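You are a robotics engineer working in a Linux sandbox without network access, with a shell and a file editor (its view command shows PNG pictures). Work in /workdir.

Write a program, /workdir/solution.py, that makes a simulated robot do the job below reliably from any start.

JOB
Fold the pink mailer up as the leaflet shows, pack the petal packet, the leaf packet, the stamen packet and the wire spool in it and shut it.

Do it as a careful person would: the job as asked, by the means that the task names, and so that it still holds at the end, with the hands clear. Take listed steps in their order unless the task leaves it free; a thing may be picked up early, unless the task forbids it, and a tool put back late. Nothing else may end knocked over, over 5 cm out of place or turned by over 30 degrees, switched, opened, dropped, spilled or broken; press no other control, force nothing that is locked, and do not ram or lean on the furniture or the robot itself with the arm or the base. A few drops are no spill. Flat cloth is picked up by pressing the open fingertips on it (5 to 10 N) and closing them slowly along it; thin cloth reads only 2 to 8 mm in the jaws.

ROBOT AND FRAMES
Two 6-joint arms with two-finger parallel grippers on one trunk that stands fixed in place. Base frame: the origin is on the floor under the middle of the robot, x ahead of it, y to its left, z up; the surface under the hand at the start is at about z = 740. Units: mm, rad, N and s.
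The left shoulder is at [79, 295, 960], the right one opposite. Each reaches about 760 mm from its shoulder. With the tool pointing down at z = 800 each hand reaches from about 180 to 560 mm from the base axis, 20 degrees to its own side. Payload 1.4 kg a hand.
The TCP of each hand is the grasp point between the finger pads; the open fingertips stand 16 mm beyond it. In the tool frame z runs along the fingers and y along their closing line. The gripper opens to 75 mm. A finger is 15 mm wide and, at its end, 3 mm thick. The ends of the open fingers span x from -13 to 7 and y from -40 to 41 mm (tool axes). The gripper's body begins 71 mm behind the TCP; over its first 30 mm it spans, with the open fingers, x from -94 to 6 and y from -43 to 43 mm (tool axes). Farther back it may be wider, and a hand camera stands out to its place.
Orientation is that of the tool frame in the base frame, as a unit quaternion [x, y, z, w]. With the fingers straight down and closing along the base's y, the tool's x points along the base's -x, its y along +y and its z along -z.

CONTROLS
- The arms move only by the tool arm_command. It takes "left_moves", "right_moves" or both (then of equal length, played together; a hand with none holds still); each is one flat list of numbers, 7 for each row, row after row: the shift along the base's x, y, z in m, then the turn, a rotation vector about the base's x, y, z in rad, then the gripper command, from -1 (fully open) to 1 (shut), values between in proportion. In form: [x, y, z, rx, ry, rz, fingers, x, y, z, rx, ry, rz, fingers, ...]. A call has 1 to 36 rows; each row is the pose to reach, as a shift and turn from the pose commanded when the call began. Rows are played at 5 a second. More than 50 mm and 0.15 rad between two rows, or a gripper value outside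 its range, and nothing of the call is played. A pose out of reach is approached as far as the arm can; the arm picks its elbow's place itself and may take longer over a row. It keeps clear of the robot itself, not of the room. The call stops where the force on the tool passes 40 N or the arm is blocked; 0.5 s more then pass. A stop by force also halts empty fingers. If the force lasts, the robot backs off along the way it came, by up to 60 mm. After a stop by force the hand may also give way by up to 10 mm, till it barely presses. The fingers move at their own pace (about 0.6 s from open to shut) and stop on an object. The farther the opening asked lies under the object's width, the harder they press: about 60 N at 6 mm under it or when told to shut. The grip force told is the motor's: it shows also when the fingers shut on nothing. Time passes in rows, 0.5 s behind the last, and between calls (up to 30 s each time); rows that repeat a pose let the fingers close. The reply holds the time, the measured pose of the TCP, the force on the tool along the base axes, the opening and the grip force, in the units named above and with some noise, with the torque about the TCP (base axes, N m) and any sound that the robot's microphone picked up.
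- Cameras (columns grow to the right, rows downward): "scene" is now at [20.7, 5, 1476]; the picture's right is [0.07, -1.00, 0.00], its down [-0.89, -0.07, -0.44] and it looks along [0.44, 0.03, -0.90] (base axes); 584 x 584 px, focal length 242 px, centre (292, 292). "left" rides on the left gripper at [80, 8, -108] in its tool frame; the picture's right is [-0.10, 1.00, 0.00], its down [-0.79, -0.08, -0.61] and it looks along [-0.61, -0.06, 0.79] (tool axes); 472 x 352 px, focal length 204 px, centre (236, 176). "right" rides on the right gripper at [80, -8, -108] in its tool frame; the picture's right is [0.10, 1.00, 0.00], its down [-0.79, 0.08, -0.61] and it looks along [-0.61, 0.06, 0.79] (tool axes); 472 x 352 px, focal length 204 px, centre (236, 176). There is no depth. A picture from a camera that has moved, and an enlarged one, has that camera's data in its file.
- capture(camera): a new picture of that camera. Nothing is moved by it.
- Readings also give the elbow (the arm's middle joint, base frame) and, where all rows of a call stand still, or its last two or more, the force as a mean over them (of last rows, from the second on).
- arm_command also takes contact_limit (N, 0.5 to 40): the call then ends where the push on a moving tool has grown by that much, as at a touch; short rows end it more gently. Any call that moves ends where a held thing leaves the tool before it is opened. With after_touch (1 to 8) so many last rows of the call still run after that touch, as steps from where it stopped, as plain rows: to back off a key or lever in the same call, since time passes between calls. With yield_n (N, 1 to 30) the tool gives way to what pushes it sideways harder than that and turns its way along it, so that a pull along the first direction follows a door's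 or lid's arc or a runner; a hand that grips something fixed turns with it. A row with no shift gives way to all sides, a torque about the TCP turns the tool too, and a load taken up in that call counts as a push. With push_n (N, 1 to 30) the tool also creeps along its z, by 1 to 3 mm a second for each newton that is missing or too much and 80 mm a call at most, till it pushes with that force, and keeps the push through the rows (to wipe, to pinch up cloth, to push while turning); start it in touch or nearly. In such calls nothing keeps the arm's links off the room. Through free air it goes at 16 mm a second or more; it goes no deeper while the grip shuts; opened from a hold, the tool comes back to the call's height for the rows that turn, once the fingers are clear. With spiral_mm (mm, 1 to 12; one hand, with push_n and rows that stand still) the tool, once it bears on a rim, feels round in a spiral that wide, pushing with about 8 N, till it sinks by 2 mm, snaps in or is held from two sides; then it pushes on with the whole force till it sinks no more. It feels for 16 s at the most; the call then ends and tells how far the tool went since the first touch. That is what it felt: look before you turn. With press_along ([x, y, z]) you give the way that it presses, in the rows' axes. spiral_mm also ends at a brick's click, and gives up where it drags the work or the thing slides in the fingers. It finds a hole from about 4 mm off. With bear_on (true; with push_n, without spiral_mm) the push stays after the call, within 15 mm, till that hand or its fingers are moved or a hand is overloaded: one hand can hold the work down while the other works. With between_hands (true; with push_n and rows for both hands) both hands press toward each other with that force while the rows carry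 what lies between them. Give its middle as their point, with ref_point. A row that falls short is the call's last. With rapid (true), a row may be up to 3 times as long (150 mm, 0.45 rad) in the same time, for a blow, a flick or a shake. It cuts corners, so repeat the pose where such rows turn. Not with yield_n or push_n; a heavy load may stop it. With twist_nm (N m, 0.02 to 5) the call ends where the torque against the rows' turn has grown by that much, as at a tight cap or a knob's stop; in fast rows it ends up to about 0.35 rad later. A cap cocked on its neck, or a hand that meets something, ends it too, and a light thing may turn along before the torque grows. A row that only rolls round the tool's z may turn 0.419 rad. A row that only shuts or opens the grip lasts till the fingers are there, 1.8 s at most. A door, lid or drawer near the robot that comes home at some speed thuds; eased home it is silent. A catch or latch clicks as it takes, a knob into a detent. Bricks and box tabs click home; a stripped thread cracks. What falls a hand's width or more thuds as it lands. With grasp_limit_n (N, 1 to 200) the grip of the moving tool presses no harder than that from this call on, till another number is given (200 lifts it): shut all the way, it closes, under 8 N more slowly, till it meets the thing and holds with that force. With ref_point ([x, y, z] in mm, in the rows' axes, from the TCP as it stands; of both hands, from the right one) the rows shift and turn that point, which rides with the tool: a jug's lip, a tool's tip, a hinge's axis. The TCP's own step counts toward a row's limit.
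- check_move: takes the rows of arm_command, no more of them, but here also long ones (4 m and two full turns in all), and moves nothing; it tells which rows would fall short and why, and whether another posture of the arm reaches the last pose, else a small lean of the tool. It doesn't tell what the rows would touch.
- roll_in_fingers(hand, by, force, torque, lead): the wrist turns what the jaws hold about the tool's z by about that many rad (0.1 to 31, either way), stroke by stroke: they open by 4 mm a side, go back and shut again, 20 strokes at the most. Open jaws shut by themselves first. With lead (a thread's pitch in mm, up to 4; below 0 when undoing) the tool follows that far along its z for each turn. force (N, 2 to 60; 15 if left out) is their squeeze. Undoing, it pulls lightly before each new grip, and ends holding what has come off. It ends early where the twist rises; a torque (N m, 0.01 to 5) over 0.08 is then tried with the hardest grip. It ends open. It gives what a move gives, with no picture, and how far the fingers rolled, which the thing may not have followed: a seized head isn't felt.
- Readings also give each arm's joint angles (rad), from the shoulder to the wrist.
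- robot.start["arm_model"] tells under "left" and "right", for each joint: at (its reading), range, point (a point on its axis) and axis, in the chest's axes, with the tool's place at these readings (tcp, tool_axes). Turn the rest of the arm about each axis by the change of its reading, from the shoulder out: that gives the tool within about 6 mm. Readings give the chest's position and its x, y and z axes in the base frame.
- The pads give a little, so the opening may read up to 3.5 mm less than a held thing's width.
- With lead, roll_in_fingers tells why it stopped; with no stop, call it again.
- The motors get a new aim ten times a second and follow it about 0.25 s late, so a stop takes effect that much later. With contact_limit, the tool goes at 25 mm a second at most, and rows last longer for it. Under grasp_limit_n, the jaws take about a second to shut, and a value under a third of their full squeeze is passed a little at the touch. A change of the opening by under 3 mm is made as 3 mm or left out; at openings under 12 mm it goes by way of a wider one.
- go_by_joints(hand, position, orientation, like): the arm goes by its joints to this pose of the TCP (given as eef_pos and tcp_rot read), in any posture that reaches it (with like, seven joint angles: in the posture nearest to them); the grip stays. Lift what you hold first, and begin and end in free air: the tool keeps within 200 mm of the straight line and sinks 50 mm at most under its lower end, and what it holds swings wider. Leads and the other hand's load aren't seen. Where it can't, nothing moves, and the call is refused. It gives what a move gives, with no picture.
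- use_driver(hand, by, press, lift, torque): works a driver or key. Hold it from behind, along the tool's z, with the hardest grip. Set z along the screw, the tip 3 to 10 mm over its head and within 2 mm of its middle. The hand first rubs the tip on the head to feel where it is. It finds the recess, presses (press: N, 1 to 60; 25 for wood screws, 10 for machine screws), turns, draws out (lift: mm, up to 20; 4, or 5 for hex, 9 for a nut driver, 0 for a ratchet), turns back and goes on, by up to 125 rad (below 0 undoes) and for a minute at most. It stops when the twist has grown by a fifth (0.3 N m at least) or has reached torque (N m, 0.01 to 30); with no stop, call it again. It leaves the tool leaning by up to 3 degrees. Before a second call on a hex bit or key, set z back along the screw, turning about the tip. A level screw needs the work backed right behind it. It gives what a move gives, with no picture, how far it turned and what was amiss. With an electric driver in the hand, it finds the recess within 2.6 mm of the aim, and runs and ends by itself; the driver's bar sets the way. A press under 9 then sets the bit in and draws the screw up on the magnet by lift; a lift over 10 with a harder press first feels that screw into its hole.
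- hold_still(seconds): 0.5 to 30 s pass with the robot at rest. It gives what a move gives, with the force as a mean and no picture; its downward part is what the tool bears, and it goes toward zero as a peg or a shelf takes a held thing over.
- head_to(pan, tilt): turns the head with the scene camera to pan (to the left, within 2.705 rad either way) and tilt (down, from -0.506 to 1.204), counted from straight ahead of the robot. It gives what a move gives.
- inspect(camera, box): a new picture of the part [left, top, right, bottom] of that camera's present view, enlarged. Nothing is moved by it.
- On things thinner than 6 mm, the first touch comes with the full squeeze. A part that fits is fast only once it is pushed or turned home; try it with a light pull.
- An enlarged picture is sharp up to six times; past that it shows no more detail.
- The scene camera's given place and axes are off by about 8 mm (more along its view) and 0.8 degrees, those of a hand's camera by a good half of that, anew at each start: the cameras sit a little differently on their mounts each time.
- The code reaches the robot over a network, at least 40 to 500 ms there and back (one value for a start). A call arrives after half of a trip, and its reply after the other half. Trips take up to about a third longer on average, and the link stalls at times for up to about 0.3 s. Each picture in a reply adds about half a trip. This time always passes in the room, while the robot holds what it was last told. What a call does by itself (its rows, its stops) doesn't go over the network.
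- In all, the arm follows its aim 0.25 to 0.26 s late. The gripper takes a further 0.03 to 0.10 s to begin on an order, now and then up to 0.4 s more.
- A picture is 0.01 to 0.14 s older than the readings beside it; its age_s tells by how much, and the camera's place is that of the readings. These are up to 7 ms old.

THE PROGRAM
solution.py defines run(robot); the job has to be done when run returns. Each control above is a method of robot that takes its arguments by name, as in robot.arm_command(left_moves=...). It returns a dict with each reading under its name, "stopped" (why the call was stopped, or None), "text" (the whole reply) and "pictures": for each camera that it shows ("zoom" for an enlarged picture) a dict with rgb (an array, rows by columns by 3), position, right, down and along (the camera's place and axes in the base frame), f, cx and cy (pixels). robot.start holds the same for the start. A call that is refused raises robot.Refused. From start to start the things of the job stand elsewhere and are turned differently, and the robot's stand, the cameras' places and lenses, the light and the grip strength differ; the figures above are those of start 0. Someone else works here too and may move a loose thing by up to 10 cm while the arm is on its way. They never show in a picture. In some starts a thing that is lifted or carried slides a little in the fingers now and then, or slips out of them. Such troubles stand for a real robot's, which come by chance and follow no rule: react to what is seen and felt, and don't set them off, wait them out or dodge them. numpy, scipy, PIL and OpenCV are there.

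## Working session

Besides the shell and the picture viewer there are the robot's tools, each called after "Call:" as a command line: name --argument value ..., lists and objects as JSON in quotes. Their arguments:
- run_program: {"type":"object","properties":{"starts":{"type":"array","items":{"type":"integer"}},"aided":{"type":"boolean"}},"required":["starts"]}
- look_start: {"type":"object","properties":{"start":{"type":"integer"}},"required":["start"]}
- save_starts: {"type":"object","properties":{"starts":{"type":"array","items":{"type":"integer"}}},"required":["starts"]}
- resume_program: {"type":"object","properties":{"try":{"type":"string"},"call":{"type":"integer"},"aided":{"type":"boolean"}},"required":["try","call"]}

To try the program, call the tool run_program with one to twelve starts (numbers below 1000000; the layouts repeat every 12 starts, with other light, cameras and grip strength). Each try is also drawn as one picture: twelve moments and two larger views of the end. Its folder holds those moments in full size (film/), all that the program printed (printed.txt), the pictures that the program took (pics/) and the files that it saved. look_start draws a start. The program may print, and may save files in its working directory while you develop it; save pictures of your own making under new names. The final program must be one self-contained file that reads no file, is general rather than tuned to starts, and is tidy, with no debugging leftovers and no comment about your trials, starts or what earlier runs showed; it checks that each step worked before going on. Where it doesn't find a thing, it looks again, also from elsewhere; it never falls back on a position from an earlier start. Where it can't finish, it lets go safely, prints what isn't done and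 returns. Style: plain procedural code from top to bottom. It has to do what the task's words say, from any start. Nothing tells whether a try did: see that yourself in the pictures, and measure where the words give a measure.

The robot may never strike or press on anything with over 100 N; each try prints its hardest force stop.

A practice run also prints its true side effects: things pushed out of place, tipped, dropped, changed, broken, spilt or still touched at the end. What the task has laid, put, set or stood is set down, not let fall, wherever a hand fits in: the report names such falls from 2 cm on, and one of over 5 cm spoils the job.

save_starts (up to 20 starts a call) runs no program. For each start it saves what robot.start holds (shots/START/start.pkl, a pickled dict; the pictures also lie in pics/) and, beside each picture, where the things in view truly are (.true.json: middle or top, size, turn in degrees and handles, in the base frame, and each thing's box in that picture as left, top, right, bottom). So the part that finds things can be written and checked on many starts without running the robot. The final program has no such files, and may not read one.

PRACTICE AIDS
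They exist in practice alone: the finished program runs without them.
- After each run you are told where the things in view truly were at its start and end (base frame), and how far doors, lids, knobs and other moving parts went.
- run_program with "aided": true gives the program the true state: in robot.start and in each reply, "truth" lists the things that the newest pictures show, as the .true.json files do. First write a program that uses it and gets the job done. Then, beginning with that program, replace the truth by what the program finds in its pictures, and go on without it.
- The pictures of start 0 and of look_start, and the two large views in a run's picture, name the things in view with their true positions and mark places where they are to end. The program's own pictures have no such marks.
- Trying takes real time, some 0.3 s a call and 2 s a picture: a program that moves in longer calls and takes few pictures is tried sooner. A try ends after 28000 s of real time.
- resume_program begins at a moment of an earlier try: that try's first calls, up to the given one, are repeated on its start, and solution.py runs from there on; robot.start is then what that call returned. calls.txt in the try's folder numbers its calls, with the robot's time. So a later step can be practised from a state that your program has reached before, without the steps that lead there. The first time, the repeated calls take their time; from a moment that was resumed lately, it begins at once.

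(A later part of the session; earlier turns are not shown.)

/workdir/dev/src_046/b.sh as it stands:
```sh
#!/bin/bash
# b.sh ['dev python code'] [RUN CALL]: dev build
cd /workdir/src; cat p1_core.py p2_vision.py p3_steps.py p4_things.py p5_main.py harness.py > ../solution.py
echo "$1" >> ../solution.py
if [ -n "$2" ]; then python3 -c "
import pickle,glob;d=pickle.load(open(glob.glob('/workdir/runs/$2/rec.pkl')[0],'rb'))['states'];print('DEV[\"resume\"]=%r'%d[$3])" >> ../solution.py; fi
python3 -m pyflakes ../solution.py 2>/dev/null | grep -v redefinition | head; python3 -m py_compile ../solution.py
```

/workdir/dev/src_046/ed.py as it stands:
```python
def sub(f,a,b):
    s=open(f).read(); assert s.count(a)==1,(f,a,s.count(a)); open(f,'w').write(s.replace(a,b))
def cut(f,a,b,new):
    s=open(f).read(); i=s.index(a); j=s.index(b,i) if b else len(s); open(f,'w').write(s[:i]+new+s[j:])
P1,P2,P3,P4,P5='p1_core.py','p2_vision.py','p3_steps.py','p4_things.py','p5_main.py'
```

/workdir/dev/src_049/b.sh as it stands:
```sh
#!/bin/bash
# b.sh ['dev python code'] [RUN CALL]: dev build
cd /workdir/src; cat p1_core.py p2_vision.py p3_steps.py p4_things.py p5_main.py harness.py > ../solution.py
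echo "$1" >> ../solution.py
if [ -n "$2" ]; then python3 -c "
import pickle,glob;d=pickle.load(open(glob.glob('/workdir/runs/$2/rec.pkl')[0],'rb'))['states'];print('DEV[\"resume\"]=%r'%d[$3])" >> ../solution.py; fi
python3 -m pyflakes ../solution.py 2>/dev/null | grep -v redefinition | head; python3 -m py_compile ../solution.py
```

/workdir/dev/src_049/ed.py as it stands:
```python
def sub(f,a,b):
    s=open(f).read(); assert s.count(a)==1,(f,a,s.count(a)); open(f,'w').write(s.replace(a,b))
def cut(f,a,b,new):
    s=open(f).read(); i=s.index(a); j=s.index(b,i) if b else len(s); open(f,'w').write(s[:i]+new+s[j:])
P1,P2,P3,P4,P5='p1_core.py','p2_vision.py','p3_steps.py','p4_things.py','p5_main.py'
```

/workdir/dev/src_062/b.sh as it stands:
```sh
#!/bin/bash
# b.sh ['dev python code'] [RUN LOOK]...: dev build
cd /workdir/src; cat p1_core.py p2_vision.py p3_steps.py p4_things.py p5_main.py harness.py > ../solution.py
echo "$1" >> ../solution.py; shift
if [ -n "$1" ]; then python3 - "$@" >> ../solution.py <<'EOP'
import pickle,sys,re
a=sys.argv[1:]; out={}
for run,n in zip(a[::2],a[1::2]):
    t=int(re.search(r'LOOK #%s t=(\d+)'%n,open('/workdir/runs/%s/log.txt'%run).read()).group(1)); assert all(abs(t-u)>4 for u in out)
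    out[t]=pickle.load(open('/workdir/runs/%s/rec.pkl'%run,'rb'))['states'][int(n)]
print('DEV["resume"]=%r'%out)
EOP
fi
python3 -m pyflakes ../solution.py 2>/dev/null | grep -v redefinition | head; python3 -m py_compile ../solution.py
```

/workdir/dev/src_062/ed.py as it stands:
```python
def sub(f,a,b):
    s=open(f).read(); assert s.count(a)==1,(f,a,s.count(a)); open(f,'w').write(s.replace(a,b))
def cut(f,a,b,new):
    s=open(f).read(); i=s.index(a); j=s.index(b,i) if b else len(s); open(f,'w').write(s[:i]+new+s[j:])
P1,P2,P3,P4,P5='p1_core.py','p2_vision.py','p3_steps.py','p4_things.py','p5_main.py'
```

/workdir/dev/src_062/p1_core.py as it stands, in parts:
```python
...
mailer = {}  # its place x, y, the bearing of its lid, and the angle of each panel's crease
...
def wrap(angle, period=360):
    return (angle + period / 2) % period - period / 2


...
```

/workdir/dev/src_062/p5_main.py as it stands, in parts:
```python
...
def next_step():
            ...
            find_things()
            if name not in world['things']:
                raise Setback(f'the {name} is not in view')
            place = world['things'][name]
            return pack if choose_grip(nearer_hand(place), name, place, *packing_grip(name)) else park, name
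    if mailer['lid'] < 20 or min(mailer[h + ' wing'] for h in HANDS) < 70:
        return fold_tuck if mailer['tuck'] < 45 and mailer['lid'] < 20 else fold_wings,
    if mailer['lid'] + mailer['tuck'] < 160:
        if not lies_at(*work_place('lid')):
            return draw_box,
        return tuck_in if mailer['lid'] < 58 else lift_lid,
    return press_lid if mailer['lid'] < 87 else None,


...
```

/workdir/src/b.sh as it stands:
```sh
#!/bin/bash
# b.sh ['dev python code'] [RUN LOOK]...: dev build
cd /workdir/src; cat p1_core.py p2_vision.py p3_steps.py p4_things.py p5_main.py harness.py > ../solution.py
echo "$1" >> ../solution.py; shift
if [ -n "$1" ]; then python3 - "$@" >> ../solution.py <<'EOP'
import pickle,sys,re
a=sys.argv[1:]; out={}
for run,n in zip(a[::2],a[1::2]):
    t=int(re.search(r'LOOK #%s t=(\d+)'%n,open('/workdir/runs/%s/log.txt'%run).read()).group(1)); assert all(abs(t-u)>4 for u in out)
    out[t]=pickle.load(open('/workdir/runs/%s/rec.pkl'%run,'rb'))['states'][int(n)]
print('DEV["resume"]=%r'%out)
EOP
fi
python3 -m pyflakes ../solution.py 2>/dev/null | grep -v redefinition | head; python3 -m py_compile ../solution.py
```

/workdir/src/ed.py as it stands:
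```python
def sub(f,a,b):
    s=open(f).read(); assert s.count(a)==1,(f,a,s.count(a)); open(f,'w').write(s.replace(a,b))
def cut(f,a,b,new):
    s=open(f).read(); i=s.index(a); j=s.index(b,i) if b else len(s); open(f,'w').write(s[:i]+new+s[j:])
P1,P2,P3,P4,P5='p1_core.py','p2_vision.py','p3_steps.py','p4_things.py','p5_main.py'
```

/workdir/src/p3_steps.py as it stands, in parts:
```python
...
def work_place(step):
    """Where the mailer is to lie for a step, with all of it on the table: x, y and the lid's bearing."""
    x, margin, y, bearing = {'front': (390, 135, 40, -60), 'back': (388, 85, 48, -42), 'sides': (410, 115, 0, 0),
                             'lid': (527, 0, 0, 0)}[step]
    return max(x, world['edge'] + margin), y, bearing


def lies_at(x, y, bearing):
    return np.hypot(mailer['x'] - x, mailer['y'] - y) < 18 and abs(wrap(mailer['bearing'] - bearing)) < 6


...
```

```bash
cd /workdir; cat src/p2_vision.py; cat src/p4_things.py
```

```text
# ---------------------------------------------------------------- pictures

def as_view(picture):
    """A picture as its camera's data, its brightness, and how red and how blue it is against green."""
    rgb = np.log(cv2.GaussianBlur(picture['rgb'].astype(np.float32), (0, 0), 0.7) + 8)
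    return dict(position=np.array(picture['position'], float), f=picture['f'], centre=vec(picture['cx'], picture['cy']),
                axes=np.column_stack([picture['right'], picture['down'], picture['along']]),
                bright=np.exp(rgb.max(2)), red=rgb[..., 0] - rgb[..., 1], blue=rgb[..., 2] - rgb[..., 1])


def project(view, points):
    """Column and row of points of the base frame, counted from the middle of the first pixel."""
    seen = (points - view['position']) @ view['axes']
    return view['centre'] - 0.5 + view['f'] * seen[..., :2] / np.maximum(seen[..., 2:], 1)


def cast(view, pixels, z=TABLE):
    """The points at height z that these pixels show."""
    rays = np.insert((pixels + 0.5 - view['centre']) / view['f'], 2, 1, axis=-1) @ view['axes'].T
    return view['position'] + rays * (z - view['position'][2]) / rays[..., 2:]


def sample(image, pixels, outside=0.0):
    return map_coordinates(image, [pixels[..., 1], pixels[..., 0]], order=1, cval=outside)


def shifted(view, errors):
    return dict(view, position=view['position'] + errors[:3], axes=from_rotvec(errors[3:6]) @ view['axes'])


def scene_view(points):
    """A picture of the scene camera, enlarged to these points."""
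    pixels = project(world['scene'], np.array(points))
    box = np.clip(np.r_[pixels.min(0), pixels.max(0) + 1], 0, np.tile(2 * world['scene']['centre'], 2))
    reply = world['robot'].inspect(camera='scene', box=[int(edge) for edge in box])
    return shifted(as_view(reply['pictures']['zoom']), world['scene errors'])


def hand_view(h):
    """A picture of a hand's camera, with the camera's place in the tool frame and the links' angles."""
    view, (p, R) = as_view(world['robot'].capture(camera=h)['pictures'][h]), pose(arms[h]['read'], motor_angles(h))
    return dict(view, position=(view['position'] - p) @ R, axes=R.T @ view['axes'], q=link_angles(h))


def placed(view, model, errors):
    """A hand_view() with the camera's place in the base frame."""
    p, R = pose(model, view['q'])
    return dict(view, position=p + R @ (view['position'] + errors[6:9]),
                axes=R @ from_rotvec(errors[9:12]) @ view['axes'])


def over_table(view, far):
    """The mask of a picture's part that shows the room in front of the robot, up to x = far."""
    x, y, _ = cast(view, np.indices(view['red'].shape)[::-1].T).T
    return (x > 150) & (x < far) & (abs(y) < 500)


def learn_colours(views):
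    """Redness and blueness of the card and of the table's wood, as this camera has them."""
    red, blue, bright = np.hstack([np.array([view['red'], view['blue'], view['bright']])[:, over_table(view, 640)]
                                   for view in views])
    warm = (red + np.maximum(blue, 0) > 0.14) & (red < 0.6) & (blue > -1) & (blue < 0.3) & (bright > 90)
    split = -0.2
    for _ in range(8):
        card, wood = (vec(np.median(red[warm & part]), np.median(blue[warm & part]))
                      for part in (blue > split, blue < split))
        split = (card[1] + wood[1]) / 2
    return card, wood


def card_and_wood(view, colours):
    """Masks of what has the card's colour, also where it is overexposed, and of what has the wood's."""
    card, wood = colours
    red, blue, bright = view['red'], view['blue'], view['bright']
    bluer = blue > (card[1] + wood[1]) / 2
    pink = (red > min(card[0] * 0.55, card[0] - 0.125)) & (red < card[0] + 0.45)
    pink |= (bright > 252) & (red + blue > card.sum() * 0.3)
    return pink & bluer & (bright > 22), ~bluer & (red > wood[0] * 0.4) & (bright > 50)


def largest(mask):
    _, labels, stats, _ = cv2.connectedComponentsWithStats(np.uint8(mask))
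    return labels == 1 + np.argmax(np.r_[stats[1:, cv2.CC_STAT_AREA], 0])


def square(size):
    return np.ones((int(size) | 1,) * 2, np.uint8)


# ---------------------------------------------------------------- the mailer in a picture

def number_blank():
    """A map of the flat blank, a pixel a mm, that holds each panel's number; its origin is at (300, 300)."""
    numbers = np.full((600, 600), -1, np.int16)
    for number, (*_, outline) in enumerate(PANELS.values()):
        cv2.fillPoly(numbers, [np.int32(np.round(np.array(outline) + 300))], number)
    return numbers


def trace_cut_edges():
    """Points 4 mm apart on the blank's cut edges: their panels' numbers, places, outward normals, and whether
    they lie on the outline rather than in a slit."""
    found = []
    for number, (*_, outline) in enumerate(PANELS.values()):
        for a, b in zip(np.array(outline), np.roll(outline, -1, axis=0)):
            length = norm(b - a)
            for t in np.arange(2, length - 1.9, 4) / length:
                point, out = a + (b - a) * t, vec(b[1] - a[1], a[0] - b[0]) / length
                free = [BLANK[tuple(np.int32(np.round(point + out * gap + 300))[::-1])] < 0 for gap in (1.6, 6)]
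                if free[0]:
                    found.append((number, (*point, 0), (*out, 0), free[1]))
    return [np.array(column) for column in zip(*found)]


BLANK = number_blank()
EDGE_PANELS, EDGE_POINTS, EDGE_NORMALS, ON_OUTLINE = trace_cut_edges()
OUTLINES = [np.insert(np.array(outline, float), 2, 0, axis=1) for *_, outline in PANELS.values()]


def mark_card(view, colours=None):
    """Add maps of the card's faces (1, else -1, and 0 where the background may look the same), of contours, and of
    cut edges, which show as thin pale lines. Colours are given for the picture of a hand's camera."""
    mm = view['f'] / norm(vec(420, 0, TABLE + 60) - view['position'])
    was_pink, was_pale = 0, 1
    if colours is None:
        colours, first = world['colours'], world['first view']
        scale = view['f'] / first['f']
        enlarge = np.c_[scale * np.eye(2), view['centre'] - 0.5 - scale * (first['centre'] - 0.5)]
        was_pink, was_pale = (cv2.warpAffine(first[key], enlarge, view['red'].shape[::-1]) for key in ('pink', 'pale'))
    pink, wood = card_and_wood(view, colours)
    faces = np.select([pink, ~wood & (view['bright'] > 245)], [1 - was_pink, 1 - was_pale], -1).astype(np.float32)
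    pale = np.clip((colours[0][0] - view['red']) / max(0.7 * colours[0][0], 0.17), 0, 1)
    lines = cv2.morphologyEx(pale, cv2.MORPH_TOPHAT, square(7 * mm))
    slope = np.hypot(*np.gradient(np.log(view['bright']))) + np.hypot(*np.gradient(view['blue']))
    return dict(view, mm=mm, faces=faces, lines=cv2.GaussianBlur(lines, (0, 0), mm),
                contours=cv2.GaussianBlur(np.minimum(slope * 8, 1), (0, 0), mm))


def silhouette(view, poses):
    mask = np.zeros(view['faces'].shape, np.uint8)
    for outline, (R, t) in zip(OUTLINES, poses.values()):
        face = 1.5 * np.sign((view['position'] - t) @ R[:, 2]) * UP
        cv2.fillPoly(mask, [np.int32(8 * project(view, (outline + face) @ R.T + t))], 1, shift=3)
    return mask


def likeness(view, shape):
    """How well a mailer of this shape explains a picture: about the mm² of card that it accounts for."""
    poses = panel_poses(shape)
    mask = silhouette(view, poses)
    faces = cv2.mean(view['faces'], mask)[0] * cv2.countNonZero(mask) / view['mm'] ** 2

    R, t = (np.array(part) for part in zip(*poses.values()))
    eyes = np.einsum('pi,pij->pj', view['position'] - t, R)
    near = 1.5 * np.sign(eyes) * UP
    rays = eyes[EDGE_PANELS] - EDGE_POINTS
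    rays /= norm(rays)[:, None]
    facing, length = (rays * EDGE_NORMALS).sum(1), np.hypot((rays * EDGE_NORMALS).sum(1), rays[:, 2])
    points = EDGE_POINTS + near[EDGE_PANELS] * (facing < 0.2)[:, None]
    points = np.einsum('nij,nj->ni', R[EDGE_PANELS], points) + t[EDGE_PANELS]
    flat = (points[None] - t[:, None]) @ R
    part = flat[..., 2:] / (flat[..., 2:] - eyes[:, None, 2:] + 1e-9)
    through = np.clip(flat + (eyes[:, None] - flat) * part + 300.5, 0, 599).astype(int)
    hidden = ((BLANK[through[..., 1], through[..., 0]] == np.arange(len(R))[:, None]) & (part[..., 0] > 0.003)).any(0)
    pixels = project(view, points)
    return faces + ~hidden @ (40 * facing * (facing > 0.2) * (sample(view['lines'], pixels) - 0.15)
                              + 12 * length * (sample(view['contours'], pixels) - 0.3))


def fit_shape(views, shape, creases):
    """Change a shape's place and the angles of these creases till it explains the pictures best.
    Where they tell little, a crease keeps its angle."""
    expected = {name: shape[name] for name in creases}
    most = {name: 115 if 'inner' in name else 93 if name == 'lid' else 102 for name in creases}
    slides = [{'x': 1}, {'y': 1}, {'bearing': 0.5}]
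    folds = [{name: 1} for name in creases]
    pairs = [{'back': 1, 'lid': -1.3}, {'lid': 1, 'tuck': -2}]
    pairs += [{h + ' outer': 1, h + other: -2} for h in HANDS for other in (' top', ' inner')]
    folds += [pair for pair in pairs if set(pair) <= set(creases)]

    def best_of(way, sizes):
        trials = [{**shape, **{key: shape[key] + size * part for key, part in way.items()}} for size in sizes]
        return max((trial for trial in trials if all(-45 < trial[name] < most[name] for name in creases)),
                   default=shape, key=lambda trial: sum(likeness(view, trial) for view in views) - sum(
                       5 * min(abs(trial[name] - angle), 30) for name, angle in expected.items()))

    for reach, ways in ((16, slides), (6, slides), (2, slides), (None, folds), (2, slides + folds), (None, folds),
                        (1, slides + folds), (0.5, slides + folds)):
        for _ in range(8 if reach else 1):
            before = shape
            for way in ways:
                shape = best_of(way, (0, -reach, reach) if reach else np.arange(-120, 121, 3))
            if shape == before:
                break
    return shape


def unexplained(view, shape):
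    """The share of the card in a picture that lies outside a shape."""
    card = largest(cv2.morphologyEx(np.uint8(view['faces'] > 0), cv2.MORPH_OPEN, square(5)))
    return 1 - cv2.dilate(silhouette(view, panel_poses(shape)), square(4 * view['mm']))[card].mean() if card.any() else 1


def search(view, shapes):
    """The place, anywhere in a picture, at which one of these shapes fits best."""
    def middle(mask):
        return cast(view, np.argwhere(mask)[:, ::-1].mean(0), TABLE + 20)

    card = largest(cv2.morphologyEx(np.uint8((view['faces'] > 0) & over_table(view, 800)), cv2.MORPH_OPEN, square(3)))
    if not card.any():
        raise Setback('the mailer is not in view')
    guesses = [dict(shape, x=420, y=0, bearing=bearing) for shape in shapes for bearing in range(-180, 180, 6)]
    for guess in guesses:
        guess['x'], guess['y'], _ = (420, 0, 0) + middle(card) - middle(silhouette(view, panel_poses(guess)))
    return fit_shape([view], max(guesses, key=lambda guess: likeness(view, guess)), [])


def mark_outside(view, colours):
    """Add a map of how many pixels each one lies outside the card (inside: below 0), and of where that is sure."""
    card, wood = card_and_wood(view, colours)
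    card = largest(cv2.morphologyEx(np.uint8(card), cv2.MORPH_OPEN, square(3)))
    wood = cv2.morphologyEx(np.uint8(wood), cv2.MORPH_OPEN, square(5)) > 0
    to_card, to_wood = (cv2.distanceTransform(np.uint8(~mask), cv2.DIST_L2, cv2.DIST_MASK_PRECISE)
                        for mask in (card, wood))
    hidden = cv2.morphologyEx(np.uint8(~card & ~wood), cv2.MORPH_OPEN, square(5))
    hidden[[0, -1]] = hidden[:, [0, -1]] = 1
    return dict(view, outside=cv2.GaussianBlur(to_card - to_wood, (0, 0), 1), sure=1.0 - cv2.dilate(hidden, square(9)))


def outline_pixels(view, shape):
    """Where the flat blank's outline lies in a picture; of an edge that faces the camera its foot shows."""
    R, t = panel_poses(shape)['floor']
    points, normals = EDGE_POINTS[ON_OUTLINE] @ R.T + t, EDGE_NORMALS[ON_OUTLINE] @ R.T
    points[:, 2] += np.where(((view['position'] - points) * normals).sum(1) > 0, -0.8, 1.5)
    return project(view, points)


def fit_outline(views, pixels_of, spreads):
    """The errors, of about these spreads, with which pixels_of(errors) lie on the blank's outline in all views,
    and the share of the outline that then does."""
    errors = np.zeros(len(spreads))
    for tolerance in (20, 10, 5, 2.5, 1.5, 1.2):
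        seen = [sample(view['sure'], pixels) > 0.5 for view, pixels in zip(views, pixels_of(errors))]

        def misfit(scaled):
            found = np.concatenate([sample(view['outside'], np.clip(pixels[use], 0, vec(*view['sure'].shape[::-1]) - 1))
                                    for view, pixels, use in zip(views, pixels_of(scaled * spreads), seen)])
            return np.r_[found / np.hypot(1, found / tolerance) / 4, scaled]

        fit = least_squares(misfit, errors / spreads + 1e-3, diff_step=1e-2, max_nfev=8)
        errors = fit.x * spreads
    return errors, np.mean(abs(fit.fun[:-len(spreads)]) < 0.25)


# ---------------------------------------------------------------- the things to pack in a picture

SIZES = {'petal packet': (64, 46, 18), 'leaf packet': (60, 36, 17), 'stamen packet': (50, 30, 17),
         'wire spool': (40, 40, 17)}


def coloured_patches(view, name, colours):
    """The hulls of the patches in a thing's colour that lie over the table, the largest first."""
    red, blue = view['red'] - colours[1][0], view['blue'] - colours[1][1]
    mask = {'petal packet': (red > 0.55) & (blue > 0.15), 'leaf packet': (red < -0.35) & (blue < 0.05),
            'stamen packet': (red > -0.25) & (blue < -0.5), 'wire spool': (red < -0.38) & (blue > 0.55)}[name]
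    mask = cv2.morphologyEx(np.uint8(mask & (view['bright'] > 35)), cv2.MORPH_CLOSE, square(5))
    patches = []
    for blob in cv2.findContours(mask, cv2.RETR_EXTERNAL, cv2.CHAIN_APPROX_NONE)[0]:
        hull = np.float32(cv2.convexHull(blob))
        outline = cast(view, hull[:, 0], TABLE + 10)
        area, (x, y, _) = cv2.contourArea(np.float32(outline[:, :2])), outline.mean(0)
        if 60 < area < 7000 and world['edge'] - 30 < x < world['edge'] + 520 and abs(y) < 660:
            patches.append((area, hull))
    return [hull for _, hull in sorted(patches, key=lambda patch: -patch[0])[:3]]


def coloured_corners(name, place):
    """Corners of a thing's coloured part: the whole of a packet, the round label of the spool."""
    length, width, height = SIZES[name]
    if length == width:
        corners = [16.5 * level(angle) + height * UP for angle in range(0, 360, 30)]
    else:
        corners = [(X * length / 2, Y * width / 2, Z * height) for X in (-1, 1) for Y in (-1, 1) for Z in (0, 1)]
    return np.array(corners) @ turn(UP, place[2]).T + (*place[:2], TABLE)


def find_thing(view, name, colours):
    """A thing's x, y and the bearing of its long side, or None if the picture does not show it whole."""
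    for hull in coloured_patches(view, name, colours):
        def overlap(place):
            outline = cv2.convexHull(np.float32(project(view, coloured_corners(name, place))))
            common = cv2.intersectConvexConvex(hull, outline)[0]
            return common / (cv2.contourArea(hull) + cv2.contourArea(outline) - common)

        x, y, _ = cast(view, hull[:, 0], TABLE + 10).mean(0)
        place = max((vec(x, y, bearing) for bearing in range(0, 180, 15)), key=overlap)
        for step in (6, 6, 3, 3, 1.5, 1.5, 0.7, 0.4):
            for way in np.diag([1, 1, 2]):
                place = max((place + way * step * k for k in (0, -1, 1)), key=overlap)
        if overlap(place) > 0.6:
            return place
    return None


# ---------------------------------------------------------------- looking round

def table_view():
    return scene_view([(x, y, TABLE) for x in (140, 900) for y in (-640, 640)])


def mailer_view():
    """A picture of the mailer as it is expected to be, with a margin."""
    corners = np.vstack([outline @ R.T + t for outline, (R, t) in zip(OUTLINES, panel_poses(mailer).values())])
    return scene_view(np.vstack([corners + 50 * level(bearing) for bearing in (0, 90, 180, 270)]))


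def locate(name, overview):
    """find_thing() in pictures enlarged to the patches of the thing's colour in an overview."""
    for hull in coloured_patches(overview, name, world['colours']):
        spot = cast(overview, hull[:, 0], TABLE + 10).mean(0)
        place = find_thing(scene_view([spot + 110 * level(bearing) for bearing in (0, 90, 180, 270)]), name,
                           world['colours'])
        if place is not None:
            return place
    return None


def survey():
    """Learn the colours, the table's extent and the background, and find the flat blank."""
    view = world['first view'] = table_view()
    world['colours'] = learn_colours([view])
    pink, wood = card_and_wood(view, world['colours'])
    blank = largest(cv2.morphologyEx(np.uint8(pink & over_table(view, 780)), cv2.MORPH_OPEN, square(5)))
    apart = cv2.dilate(np.uint8(blank), square(7)) == 0
    view['pink'], view['pale'] = (cv2.dilate(np.float32(mask & apart), square(3))
                                  for mask in (pink, ~wood & (view['bright'] > 150)))
    view['table'] = np.float32(blank | wood & (view['bright'] > 0.6 * np.median(view['bright'][wood])))
    rows = [x for x in range(150, 400, 5) if np.mean(on_table([(x, y) for y in range(-300, 301, 10)])) < 0.7]
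    world['edge'] = max(rows, default=150)
    mailer.update(search(mark_card(view), [{name: 0 for name in PANELS if name != 'floor'}]))


def find_mailer(creases):
    """Fit the mailer's place and these creases to a new picture, which is returned. If the mailer is not as
    expected, it is searched for on the whole table, also in the shape that it was last seen in."""
    for again in (False, True):
        if again:
            mailer.update(search(mark_card(table_view()), [mailer, world['last seen']]))
        view = mark_card(mailer_view())
        mailer.update(fit_shape([view], dict(mailer), creases))
        if unexplained(view, mailer) < 0.04:
            break
    world['last seen'] = dict(mailer)
    return view


def side_view():
    """A picture of the box from the left, where the angles of its lid and tuck flap show."""
    p = vec(min(mailer['x'] - 40, 480), mailer['y'] + 215, TABLE + 205)
    move({LEFT: [dict(p=p, R=tool(90, 90, 68), g=75, swing=True), dict(n=1)]}, speed=40)
    return mark_card(placed(hand_view(LEFT), arms[LEFT]['true'], arms[LEFT]['errors']), arms[LEFT]['colours'])


def on_table(places):
    view = world['first view']
    return sample(view['table'], project(view, np.insert(np.array(places, float), 2, TABLE, axis=1))) > 0.5


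def calibrate_scene_camera():
    """Fit the scene camera's mount, and the flat blank's place, to the blank's outline."""
    view = mark_outside(mailer_view(), world['colours'])

    def blank(errors):
        return {**mailer, **{key: mailer[key] + error for key, error in zip(('x', 'y', 'bearing'), errors[6:])}}

    errors, share = fit_outline([view], lambda errors: [outline_pixels(shifted(view, errors), blank(errors))],
                                vec(8, 8, 12, 0.014, 0.014, 0.014, 40, 40, 5))
    if share < 0.6:
        raise Setback('the flat mailer was not found')
    world['scene errors'] = errors[:6]
    world['first view'] = shifted(world['first view'], errors)
    mailer.update(blank(errors))
    world['last seen'] = dict(mailer)


def calibrate_arm(h):
    """Look at the flat blank from many poses, and fit the arm's errors to those pictures."""
    chance, poses = np.random.default_rng(len(h)), []
    while len(poses) < 12:
        roll = -30 * SIDE[h] + chance.uniform(-100, 100)
        p = vec(390, (at(0, 40)[1] + 80 * SIDE[h]) / 2, TABLE) + chance.uniform((-70, -100, 50), (90, 100, 100))
        R = from_rotvec(chance.uniform(-0.65, 0.65, 3) * (1, 1, 0)) @ tool(roll)
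        if within_reach(h, p, R, floor=70) and (p + HULL @ R.T)[:, 0].max() < 580:
            poses.append((roll, p, R))
    views = []
    for _, p, R in sorted(poses, key=lambda entry: entry[0]):
        move({h: [dict(p=p + 15 * UP, R=R, g=0, swing=True), dict(p=p, n=2), dict(n=1)]}, speed=42)
        views.append(hand_view(h))
    stand_by(h)
    colours = learn_colours([placed(view, arms[h]['read'], np.zeros(18)) for view in views])
    views = [mark_outside(view, colours) for view in views]

    def pixels_of(errors):
        model = corrected(arms[h]['read'], errors)
        return [outline_pixels(placed(view, model, errors), mailer) for view in views]

    errors, share = fit_outline(views, pixels_of, np.repeat([0.03, 0.07, 5, 0.008, 20, 0.03], 3))
    if share < 0.7:
        raise Setback(f'the {h} hand did not see the mailer where it was expected')
    arms[h].update(true=corrected(arms[h]['read'], errors), errors=errors, colours=colours)
    arms[h]['p'], arms[h]['R'] = pose(arms[h]['true'], arms[h]['q'])


# ---------------------------------------------------------------- the things to pack

# For each thing, in the order of packing: where the fingertips come down in the box, how far they then slide, the
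# hand's lean, and how far in front of the thing's middle they grip it.
SLOTS = {'petal packet': ((-41, 0), (0, 0), 30, 5), 'leaf packet': ((14, 0), (-19, 0), 30, 4),
         'stamen packet': ((43, 6), (0, 5), 30, 13), 'wire spool': ((45, -27), (0, 4), 18, 0)}
GRIP_HEIGHT = 6


def nearer_hand(place):
    return LEFT if place[1] > 0 else RIGHT


def find_things():
    """Note the place of each thing that lies in view outside the box."""
    clear_view()
    overview = table_view()
    places = {name: locate(name, overview) for name in SIZES if name not in world['packed']}
    world['things'] = {name: place for name, place in places.items() if place is not None}
    stand_by()


def free_of_others(name, points, margin):
    return all(norm(np.array(points)[:, :2] - place[:2]).min() > np.hypot(*SIZES[other][:2]) / 2 + margin
               for other, place in world['things'].items() if other != name)


def round_thing(place, twist, span, lean, ahead):
    """The way point of the open hand round a thing, rolled by `twist` against it."""
    roll = place[2] + twist
    return dict(p=vec(*place[:2], TABLE + GRIP_HEIGHT) - ahead * level(roll), R=tool(roll, roll + 180, lean),
                g=min(span + 28, 75), at=NONE)


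def choose_grip(h, name, place, leans, exact, ahead=0):
    """The last arguments of round_thing() for a grip that the hand can take, or None.
    If exact, the jaws close squarely on the long sides."""
    length, width, _ = SIZES[name]
    if length == width:
        twists = [(wrap(roll - place[2]), width) for roll in (0, -30, 30, -60, 60, -90, 90, -120, 120)]
    else:
        twists = [(0, width)] + [(12, width), (-12, width), (90, length)] * (not exact)
        twists = [(twist + flip, span) for twist, span in twists for flip in (0, 180)]
    for grip in ((*twist, lean, ahead) for twist in twists for lean in leans):
        p, R, g, _ = round_thing(place, *grip).values()
        if (free_of_others(name, [p + R[:, 1] * g / 2, p - R[:, 1] * g / 2], 10)
                and within_reach(h, p, R) and within_reach(h, p + 40 * UP, R)):
            return grip
    return None


def take_thing(h, name, *manner):
    """Hover over a thing till the hand's camera shows it at rest, grip it and lift it a little."""
    place = world['things'][name]
    for _ in range(4):
        grip = choose_grip(h, name, place, *manner)
        if grip is None:
            break
        move({h: [dict(round_thing(place, *grip), by=40 * UP, swing=True), dict(n=1)]}, speed=40)
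        before = place
        place = find_thing(placed(hand_view(h), arms[h]['true'], arms[h]['errors']), name, arms[h]['colours'])
        if place is None:
            break
        place[2] = before[2] + wrap(place[2] - before[2], 180) * (name != 'wire spool')
        if norm(place - before) < 16:
            point = round_thing(place, *grip)
            move({h: [dict(point, by=28 * UP, n=2), dict(point, v=12)]})
            move({h: dict(g=0, n=7)}, grasp_limit_n=12)
            if not -7 < opening(h) - grip[1] < 6:
                break
            move({h: dict(by=28 * UP, v=14)})
            return grip
    raise Setback(f'the {name} could not be gripped')


def set_down(h, name, way, clearance):
    """Carry what the hand holds along way points, set it down and let go."""
    move({h: way}, speed=25)
    if opening(h) < SIZES[name][1] - 8:
        raise Setback(f'the {name} has slipped out')
    move({h: [dict(F=-1.0 * UP, n=2), dict(g=opening(h) + clearance, n=4), dict(F=NONE, n=1), dict(by=90 * UP, v=18)]})


def park(name):
    """Put a thing aside, out of the way of the folding and ready to be packed."""
    h = nearer_hand(world['things'][name])
    spots = [vec(400 + x, y * SIDE[h], TABLE + GRIP_HEIGHT) for y in (440, 480) for x in (0, 105, 50, 150)]
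    spots = [spot for spot in spots if free_of_others(name, [spot], 55)
             and on_table([spot[:2] + 35 * level(bearing)[:2] for bearing in (0, 90, 180, 270)]).all()]
    if not spots:
        raise Setback(f'there is no room for the {name}')
    twist, _, lean, _ = take_thing(h, name, (15, 0, 30, -24, 40), False)
    rolls = (-30 * SIDE[h], 0) if name == 'wire spool' else sorted((wrap(twist), wrap(twist + 180)), key=abs)
    poses = [(spot, tool(roll + off, roll + off + 180, lean)) for off in (0, 25, -25, 50, -50, 90)
             for spot in spots for roll in rolls]
    p, R = next((pose for pose in poses if within_reach(h, *pose)), (arms[h]['p'] - 28 * UP, arms[h]['R']))
    set_down(h, name, [dict(p=p + 28 * UP, R=R, swing=True), dict(p=p, v=10)], 20)


def packing_grip(name):
    """choose_grip()'s last arguments for a grip that fits into the box."""
    return SLOTS[name][2:3], True, SLOTS[name][3]


def pack(name):
    """Take a thing, lift it over the side wall and set it down in its slot."""
    h, ((X, Y), slide, lean, _) = nearer_hand(world['things'][name]), SLOTS[name]
    take_thing(h, name, *packing_grip(name))
    set_down(h, name, [dict(p=beside(h, 190, Y - 15, 34), R=aim(0, 180, lean), swing=True),
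                       dict(p=beside(h, 170, Y - 15, 88)), dict(p=at(X, Y - 15, 88)), dict(p=at(X, Y, 84), v=8),
                       dict(p=at(X, Y, 30), v=12), dict(by=-UP * (25 - GRIP_HEIGHT), v=7),
                       dict(by=along(*slide), n=5), dict(by=-2 * UP, n=2)], 9)


def in_box(view, name):
    for hull in coloured_patches(view, name, world['colours']):
        X, Y, _ = local(cast(view, hull[:, 0], TABLE + 20).mean(0))
        if abs(X) < 80 and abs(Y) < 50:
            return True
    return False
```

```bash
cd /workdir/src; python3 - <<'EOF'
from ed import *
sub(P3,"""def lies_at(x, y, bearing):
    return np.hypot(mailer['x'] - x, mailer['y'] - y) < 18 and abs(wrap(mailer['bearing'] - bearing)) < 6
""","""def lies_at(x, y, bearing, off=18, askew=6):
    return np.hypot(mailer['x'] - x, mailer['y'] - y) < off and abs(wrap(mailer['bearing'] - bearing)) < askew
""")
sub(P3,"'lid': (527, 0, 0, 0)}","'lid': (515, 0, 0, 1)}")
sub(P5,"if not lies_at(*work_place('lid')):","if not lies_at(*work_place('lid'), off=35, askew=7):")
EOF
cd /workdir; cat dev/dry4.py; python3 dev/dry2.py 3 2>&1 | tail -30
```

```text
import re,sys
exec(open('/workdir/dev/dry3.py').read().split("for S in STARTS:")[0])
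base=open('/workdir/src/p3_steps.py').read()
def load(S):
    rb.__init__(); begin(rb); d=state_of(S); world.update(d['world']); mailer.update(d['mailer'])
    for h in HANDS: a=arms[h]; a.update(d['arms'][h]); a['true']=corrected(a['read'],a['errors']); take_stock(h)
    cur['step']='x'; stand_by(); worst.clear()
def variant(*subs):
    s=base
    for a,b in subs: assert a in s,a; s=s.replace(a,b)
    exec(compile(s,'v','exec'),globals())
exec(code)
calibrate t=4 n=2 
park petal packet t=22 n=10 [46  0 15] [400. 440.   0.] 
park leaf packet t=44 n=18 [36  0 15] [505. 440.  -0.] 
park wire spool t=63 n=26 [  40. -167.   15.] [ 400. -440.  197.] 
park stamen packet t=84 n=34 [30  0 30] [ 505. -440.    0.] 
slide_blank t=100 n=39 
slide_blank t=116 n=44 
slide_blank t=131 n=49 
slide_blank t=145 n=54 
raise_front t=179 n=65 
fold_front t=212 n=72 
raise_back t=261 n=85 
fold_back t=306 n=94 
fold_ears right t=380 n=112 {'l UNREACH take_panel:2': (8, 0, 0)}
fold_ears left t=453 n=130 
right_lid right t=493 n=144 
raise_side right t=531 n=156 
fold_side right t=609 n=188 
press_side right t=622 n=193 
raise_side left t=660 n=205 
fold_side left t=738 n=237 
press_side left t=751 n=242 
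pack petal packet t=776 n=250 
pack leaf packet t=802 n=259 
pack stamen packet t=828 n=268 
pack wire spool t=852 n=276 
fold_tuck t=900 n=290 
fold_wings t=946 n=302 
tuck_in t=989 n=315 
The mailer is folded, packed and shut.
```

```bash
cd /workdir; src/b.sh ""; rm -rf dev/src_063; cp -r src dev/src_063
```

```text
(no output)
```

Call:
run_program --starts '[36,37,38,39,40,41,42,43,44,45,46,47]' --aided true

```text
start 36: the program ran to its end; ended at 1228 s after 478 calls; force stops 1, the hardest at 40 N; side effects: none; picture: runs/066_start36/film.png
truly, at the start (base frame, mm): pink mailer middle [365.0, 81.0, 741.0], turned -89.0 degrees; petal packet middle [385.0, 404.0, 749.0], turned -99.0 degrees; pink mailer inside top [369.0, 81.0, 743.0], turned -89.0 degrees; leaf packet middle [489.0, 312.0, 748.0], turned 140.0 degrees; stamen packet middle [276.0, -341.0, 748.0], turned 123.0 degrees; wire spool middle [445.0, -329.0, 748.0], turned -89.0 degrees; pink mailer right wall top middle [369.0, -84.0, 741.0], turned to 0.0 degrees (shut 90.0, open 0.0); pink mailer right inner wall middle [370.0, -118.0, 741.0], turned to 0.0 degrees (shut 90.0, open 0.0); pink mailer right front ear middle [282.0, -41.0, 741.0], turned to -0.0 degrees (shut 90.0, open 0.0); pink mailer right outer wall middle [368.0, -49.0, 741.0], turned to -0.0 degrees (shut 90.0, open 0.0); pink mailer right back ear middle [455.0, -37.0, 741.0], turned to 0.0 degrees (shut 90.0, open 0.0); pink mailer left front ear middle [276.0, 199.0, 741.0], turned to -0.0 degrees (shut 90.0, open 0.0); pink mailer front wall middle [278.0, 79.0, 741.0], turned to 0.0 degrees (shut 90.0, open 0.0); pink mailer left outer wall middle [362.0, 211.0, 741.0], turned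 to -0.0 degrees (shut 90.0, open 0.0); pink mailer left wall top middle [361.0, 246.0, 741.0], turned to 0.0 degrees (shut 90.0, open 0.0); pink mailer left inner wall middle [361.0, 280.0, 741.0], turned to 0.0 degrees (shut 90.0, open 0.0)
truly, at the end (base frame, mm): pink mailer middle [529.0, -4.0, 741.0], turned -88.0 degrees; pink mailer right wall top middle [533.0, -99.0, 805.0], turned to 80.7 degrees (shut 90.0, open 0.0); pink mailer left front ear middle [494.0, 90.0, 772.0], turned to 89.5 degrees (shut 90.0, open 0.0); pink mailer left wall top middle [526.0, 91.0, 805.0], turned to 83.2 degrees (shut 90.0, open 0.0); pink mailer right outer wall middle [533.0, -102.0, 773.0], turned to 89.6 degrees (shut 90.0, open 0.0); pink mailer right inner wall middle [532.0, -95.0, 775.0], turned to 98.6 degrees (shut 90.0, open 0.0); pink mailer right lid wing middle [533.0, -91.0, 779.0], turned to 88.9 degrees (shut 90.0, open 0.0); pink mailer left outer wall middle [526.0, 95.0, 773.0], turned to 89.6 degrees (shut 90.0, open 0.0); pink mailer left inner wall middle [526.0, 88.0, 774.0], turned to 97.0 degrees (shut 90.0, open 0.0); pink mailer left lid wing middle [527.0, 84.0, 779.0], turned to 88.1 degrees (shut 90.0, open 0.0); pink mailer front wall middle [472.0, -6.0, 773.0], turned to 89.3 degrees (shut 90.0, open 0.0); pink mailer tuck flap middle [475.0, -6.0, 772.0], turned to 88.3 degrees (shut 90.0, open 0.0); pink mailer lid middle [530.0, -4.0, 802.0], turned to 91.3 degrees (shut 90.0, open 0.0)
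truly, parts that move: pink mailer right wall top turns from 90 (shut) to 0 (open) degrees: 0 at the start, 0 to 96.8 on the way, 80.7 at the end; pink mailer right inner wall turns from 90 (shut) to 0 (open) degrees: 0 at the start, 0 to 110.2 on the way, 98.6 at the end; pink mailer right front ear turns from 90 (shut) to 0 (open) degrees: -0 at the start, -9.8 to 152.9 on the way, 89.5 at the end; pink mailer right outer wall turns from 90 (shut) to 0 (open) degrees: -0 at the start, -0 to 90.4 on the way, 89.6 at the end; pink mailer right back ear turns from 90 (shut) to 0 (open) degrees: 0 at the start, -45.4 to 152.3 on the way, 89.5 at the end; pink mailer left front ear turns from 90 (shut) to 0 (open) degrees: -0 at the start, -9.8 to 150.5 on the way, 89.5 at the end; pink mailer front wall turns from 90 (shut) to 0 (open) degrees: 0 at the start, 0 to 139.7 on the way, 89.3 at the end; pink mailer left outer wall turns from 90 (shut) to 0 (open) degrees: -0 at the start, -0 to 90.4 on the way, 89.6 at the end
Setback: stopped in row 1 (right hand): the force on the tool passed its limit at 40 N (the readings are from after the stop); the commanded pose is now the measured one
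The mailer is folded, packed and shut.

start 37: the program ran to its end; ended at 1172 s after 451 calls; force stops 0; side effects: none; picture: runs/066_start37/film.png
truly, at the start (base frame, mm): pink mailer middle [392.0, 17.0, 741.0], turned -173.0 degrees; petal packet middle [461.0, 209.0, 749.0], turned -44.0 degrees; pink mailer inside top [392.0, 13.0, 743.0], turned -173.0 degrees; leaf packet middle [343.0, 247.0, 748.0], turned 144.0 degrees; stamen packet middle [327.0, -395.0, 748.0], turned -92.0 degrees; wire spool middle [249.0, -177.0, 748.0], turned -5.0 degrees; pink mailer right lid wing middle [303.0, -170.0, 741.0], turned to 0.0 degrees (shut 90.0, open 0.0); pink mailer lid middle [412.0, -157.0, 741.0], turned to -0.0 degrees (shut 90.0, open 0.0); pink mailer right front ear middle [263.0, 89.0, 741.0], turned to -0.0 degrees (shut 90.0, open 0.0); pink mailer front wall middle [382.0, 104.0, 741.0], turned to 0.0 degrees (shut 90.0, open 0.0); pink mailer tuck flap middle [422.0, -239.0, 741.0], turned to -0.0 degrees (shut 90.0, open 0.0); pink mailer back wall middle [402.0, -71.0, 741.0], turned to -0.0 degrees (shut 90.0, open 0.0); pink mailer right back ear middle [283.0, -83.0, 741.0], turned to 0.0 degrees (shut 90.0, open 0.0); pink mailer right outer wall middle [263.0, 2.0, 741.0], turned to -0.0 degrees (shut 90.0, open 0.0); pink mailer right wall top middle [228.0, -3.0, 741.0], turned to -0.0 degrees (shut 90.0, open 0.0); pink mailer left lid wing middle [522.0, -144.0, 741.0], turned to 0.0 degrees (shut 90.0, open 0.0)
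truly, at the end (base frame, mm): pink mailer middle [549.0, 13.0, 741.0], turned -85.0 degrees; pink mailer left wall top middle [540.0, 108.0, 805.0], turned to 82.2 degrees (shut 90.0, open 0.0); pink mailer right wall top middle [558.0, -82.0, 805.0], turned to 81.8 degrees (shut 90.0, open 0.0); pink mailer left front ear middle [508.0, 105.0, 772.0], turned to 89.5 degrees (shut 90.0, open 0.0); pink mailer left outer wall middle [540.0, 111.0, 773.0], turned to 89.7 degrees (shut 90.0, open 0.0); pink mailer right outer wall middle [558.0, -85.0, 773.0], turned to 89.6 degrees (shut 90.0, open 0.0); pink mailer right inner wall middle [558.0, -78.0, 774.0], turned to 97.6 degrees (shut 90.0, open 0.0); pink mailer left inner wall middle [540.0, 104.0, 774.0], turned to 98.0 degrees (shut 90.0, open 0.0); pink mailer right lid wing middle [558.0, -74.0, 779.0], turned to 89.0 degrees (shut 90.0, open 0.0); pink mailer left lid wing middle [542.0, 100.0, 779.0], turned to 88.0 degrees (shut 90.0, open 0.0); pink mailer front wall middle [492.0, 8.0, 773.0], turned to 89.2 degrees (shut 90.0, open 0.0); pink mailer tuck flap middle [495.0, 8.0, 772.0], turned to 88.3 degrees (shut 90.0, open 0.0)
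truly, parts that move: pink mailer right lid wing turns from 90 (shut) to 0 (open) degrees: 0 at the start, -26.1 to 93.1 on the way, 89 at the end; pink mailer lid turns from 90 (shut) to 0 (open) degrees: -0 at the start, -13 to 91.3 on the way, 91.3 at the end; pink mailer right front ear turns from 90 (shut) to 0 (open) degrees: -0 at the start, -6.7 to 148.4 on the way, 89.5 at the end; pink mailer front wall turns from 90 (shut) to 0 (open) degrees: 0 at the start, 0 to 138.2 on the way, 89.2 at the end; pink mailer tuck flap turns from 90 (shut) to 0 (open) degrees: -0 at the start, -0.9 to 113.7 on the way, 88.3 at the end; pink mailer back wall turns from 90 (shut) to 0 (open) degrees: -0 at the start, -0 to 150.6 on the way, 91.1 at the end; pink mailer right back ear turns from 90 (shut) to 0 (open) degrees: 0 at the start, -37.2 to 152.2 on the way, 89.5 at the end; pink mailer right outer wall turns from 90 (shut) to 0 (open) degrees: -0 at the start, -0 to 90.5 on the way, 89.6 at the end
The mailer is folded, packed and shut.

start 38: the program ran to its end; ended at 941 s after 406 calls; force stops 1, the hardest at 40 N; side effects: none; picture: runs/066_start38/film.png
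truly, at the start (base frame, mm): pink mailer middle [496.0, -92.0, 741.0], turned 96.0 degrees; petal packet middle [310.0, 100.0, 749.0], turned -113.0 degrees; pink mailer inside top [492.0, -92.0, 743.0], turned 96.0 degrees; leaf packet middle [493.0, 305.0, 748.0], turned -118.0 degrees; stamen packet middle [354.0, -412.0, 748.0], turned 56.0 degrees; wire spool middle [276.0, -437.0, 748.0], turned -152.0 degrees; pink mailer left lid wing middle [334.0, -220.0, 741.0], turned to 0.0 degrees (shut 90.0, open 0.0); pink mailer left back ear middle [422.0, -221.0, 741.0], turned to 0.0 degrees (shut 90.0, open 0.0); pink mailer lid middle [322.0, -111.0, 741.0], turned to -0.0 degrees (shut 90.0, open 0.0); pink mailer tuck flap middle [240.0, -120.0, 741.0], turned to -0.0 degrees (shut 90.0, open 0.0); pink mailer left wall top middle [513.0, -256.0, 741.0], turned to 0.0 degrees (shut 90.0, open 0.0); pink mailer back wall middle [408.0, -101.0, 741.0], turned to -0.0 degrees (shut 90.0, open 0.0); pink mailer left outer wall middle [510.0, -221.0, 741.0], turned to -0.0 degrees (shut 90.0, open 0.0); pink mailer left inner wall middle [517.0, -290.0, 741.0], turned to 0.0 degrees (shut 90.0, open 0.0); pink mailer right lid wing middle [310.0, -1.0, 741.0], turned to 0.0 degrees (shut 90.0, open 0.0); pink mailer left front ear middle [595.0, -202.0, 741.0], turned to -0.0 degrees (shut 90.0, open 0.0)
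truly, at the end (base frame, mm): pink mailer middle [376.0, -196.0, 798.0], turned -116.0 degrees; petal packet middle [501.0, 452.0, 749.0], turned -180.0 degrees; pink mailer inside top [377.0, -197.0, 794.0], turned -116.0 degrees; leaf packet middle [397.0, 450.0, 748.0], turned -180.0 degrees; stamen packet middle [354.0, -412.0, 748.0], turned 56.0 degrees; wire spool middle [276.0, -437.0, 748.0], turned -152.0 degrees; pink mailer right front ear middle [364.0, -298.0, 835.0], turned to 85.1 degrees (shut 90.0, open 0.0); pink mailer right wall top middle [365.0, -342.0, 798.0], turned to 50.5 degrees (shut 90.0, open 0.0); pink mailer right outer wall middle [347.0, -313.0, 798.0], turned to 52.6 degrees (shut 90.0, open 0.0); pink mailer right inner wall middle [388.0, -319.0, 798.0], turned to 62.9 degrees (shut 90.0, open 0.0); pink mailer right back ear middle [361.0, -295.0, 768.0], turned to 87.9 degrees (shut 90.0, open 0.0); pink mailer front wall middle [404.0, -209.0, 860.0], turned to 80.3 degrees (shut 90.0, open 0.0); pink mailer right lid wing middle [434.0, -347.0, 744.0], turned to -3.7 degrees (shut 90.0, open 0.0); pink mailer back wall middle [405.0, -210.0, 742.0], turned to 91.2 degrees (shut 90.0, open 0.0); pink mailer lid middle [482.0, -248.0, 745.0], turned to 0.7 degrees (shut 90.0, open 0.0); pink mailer left front ear middle [448.0, -125.0, 835.0], turned to 87.8 degrees (shut 90.0, open 0.0)
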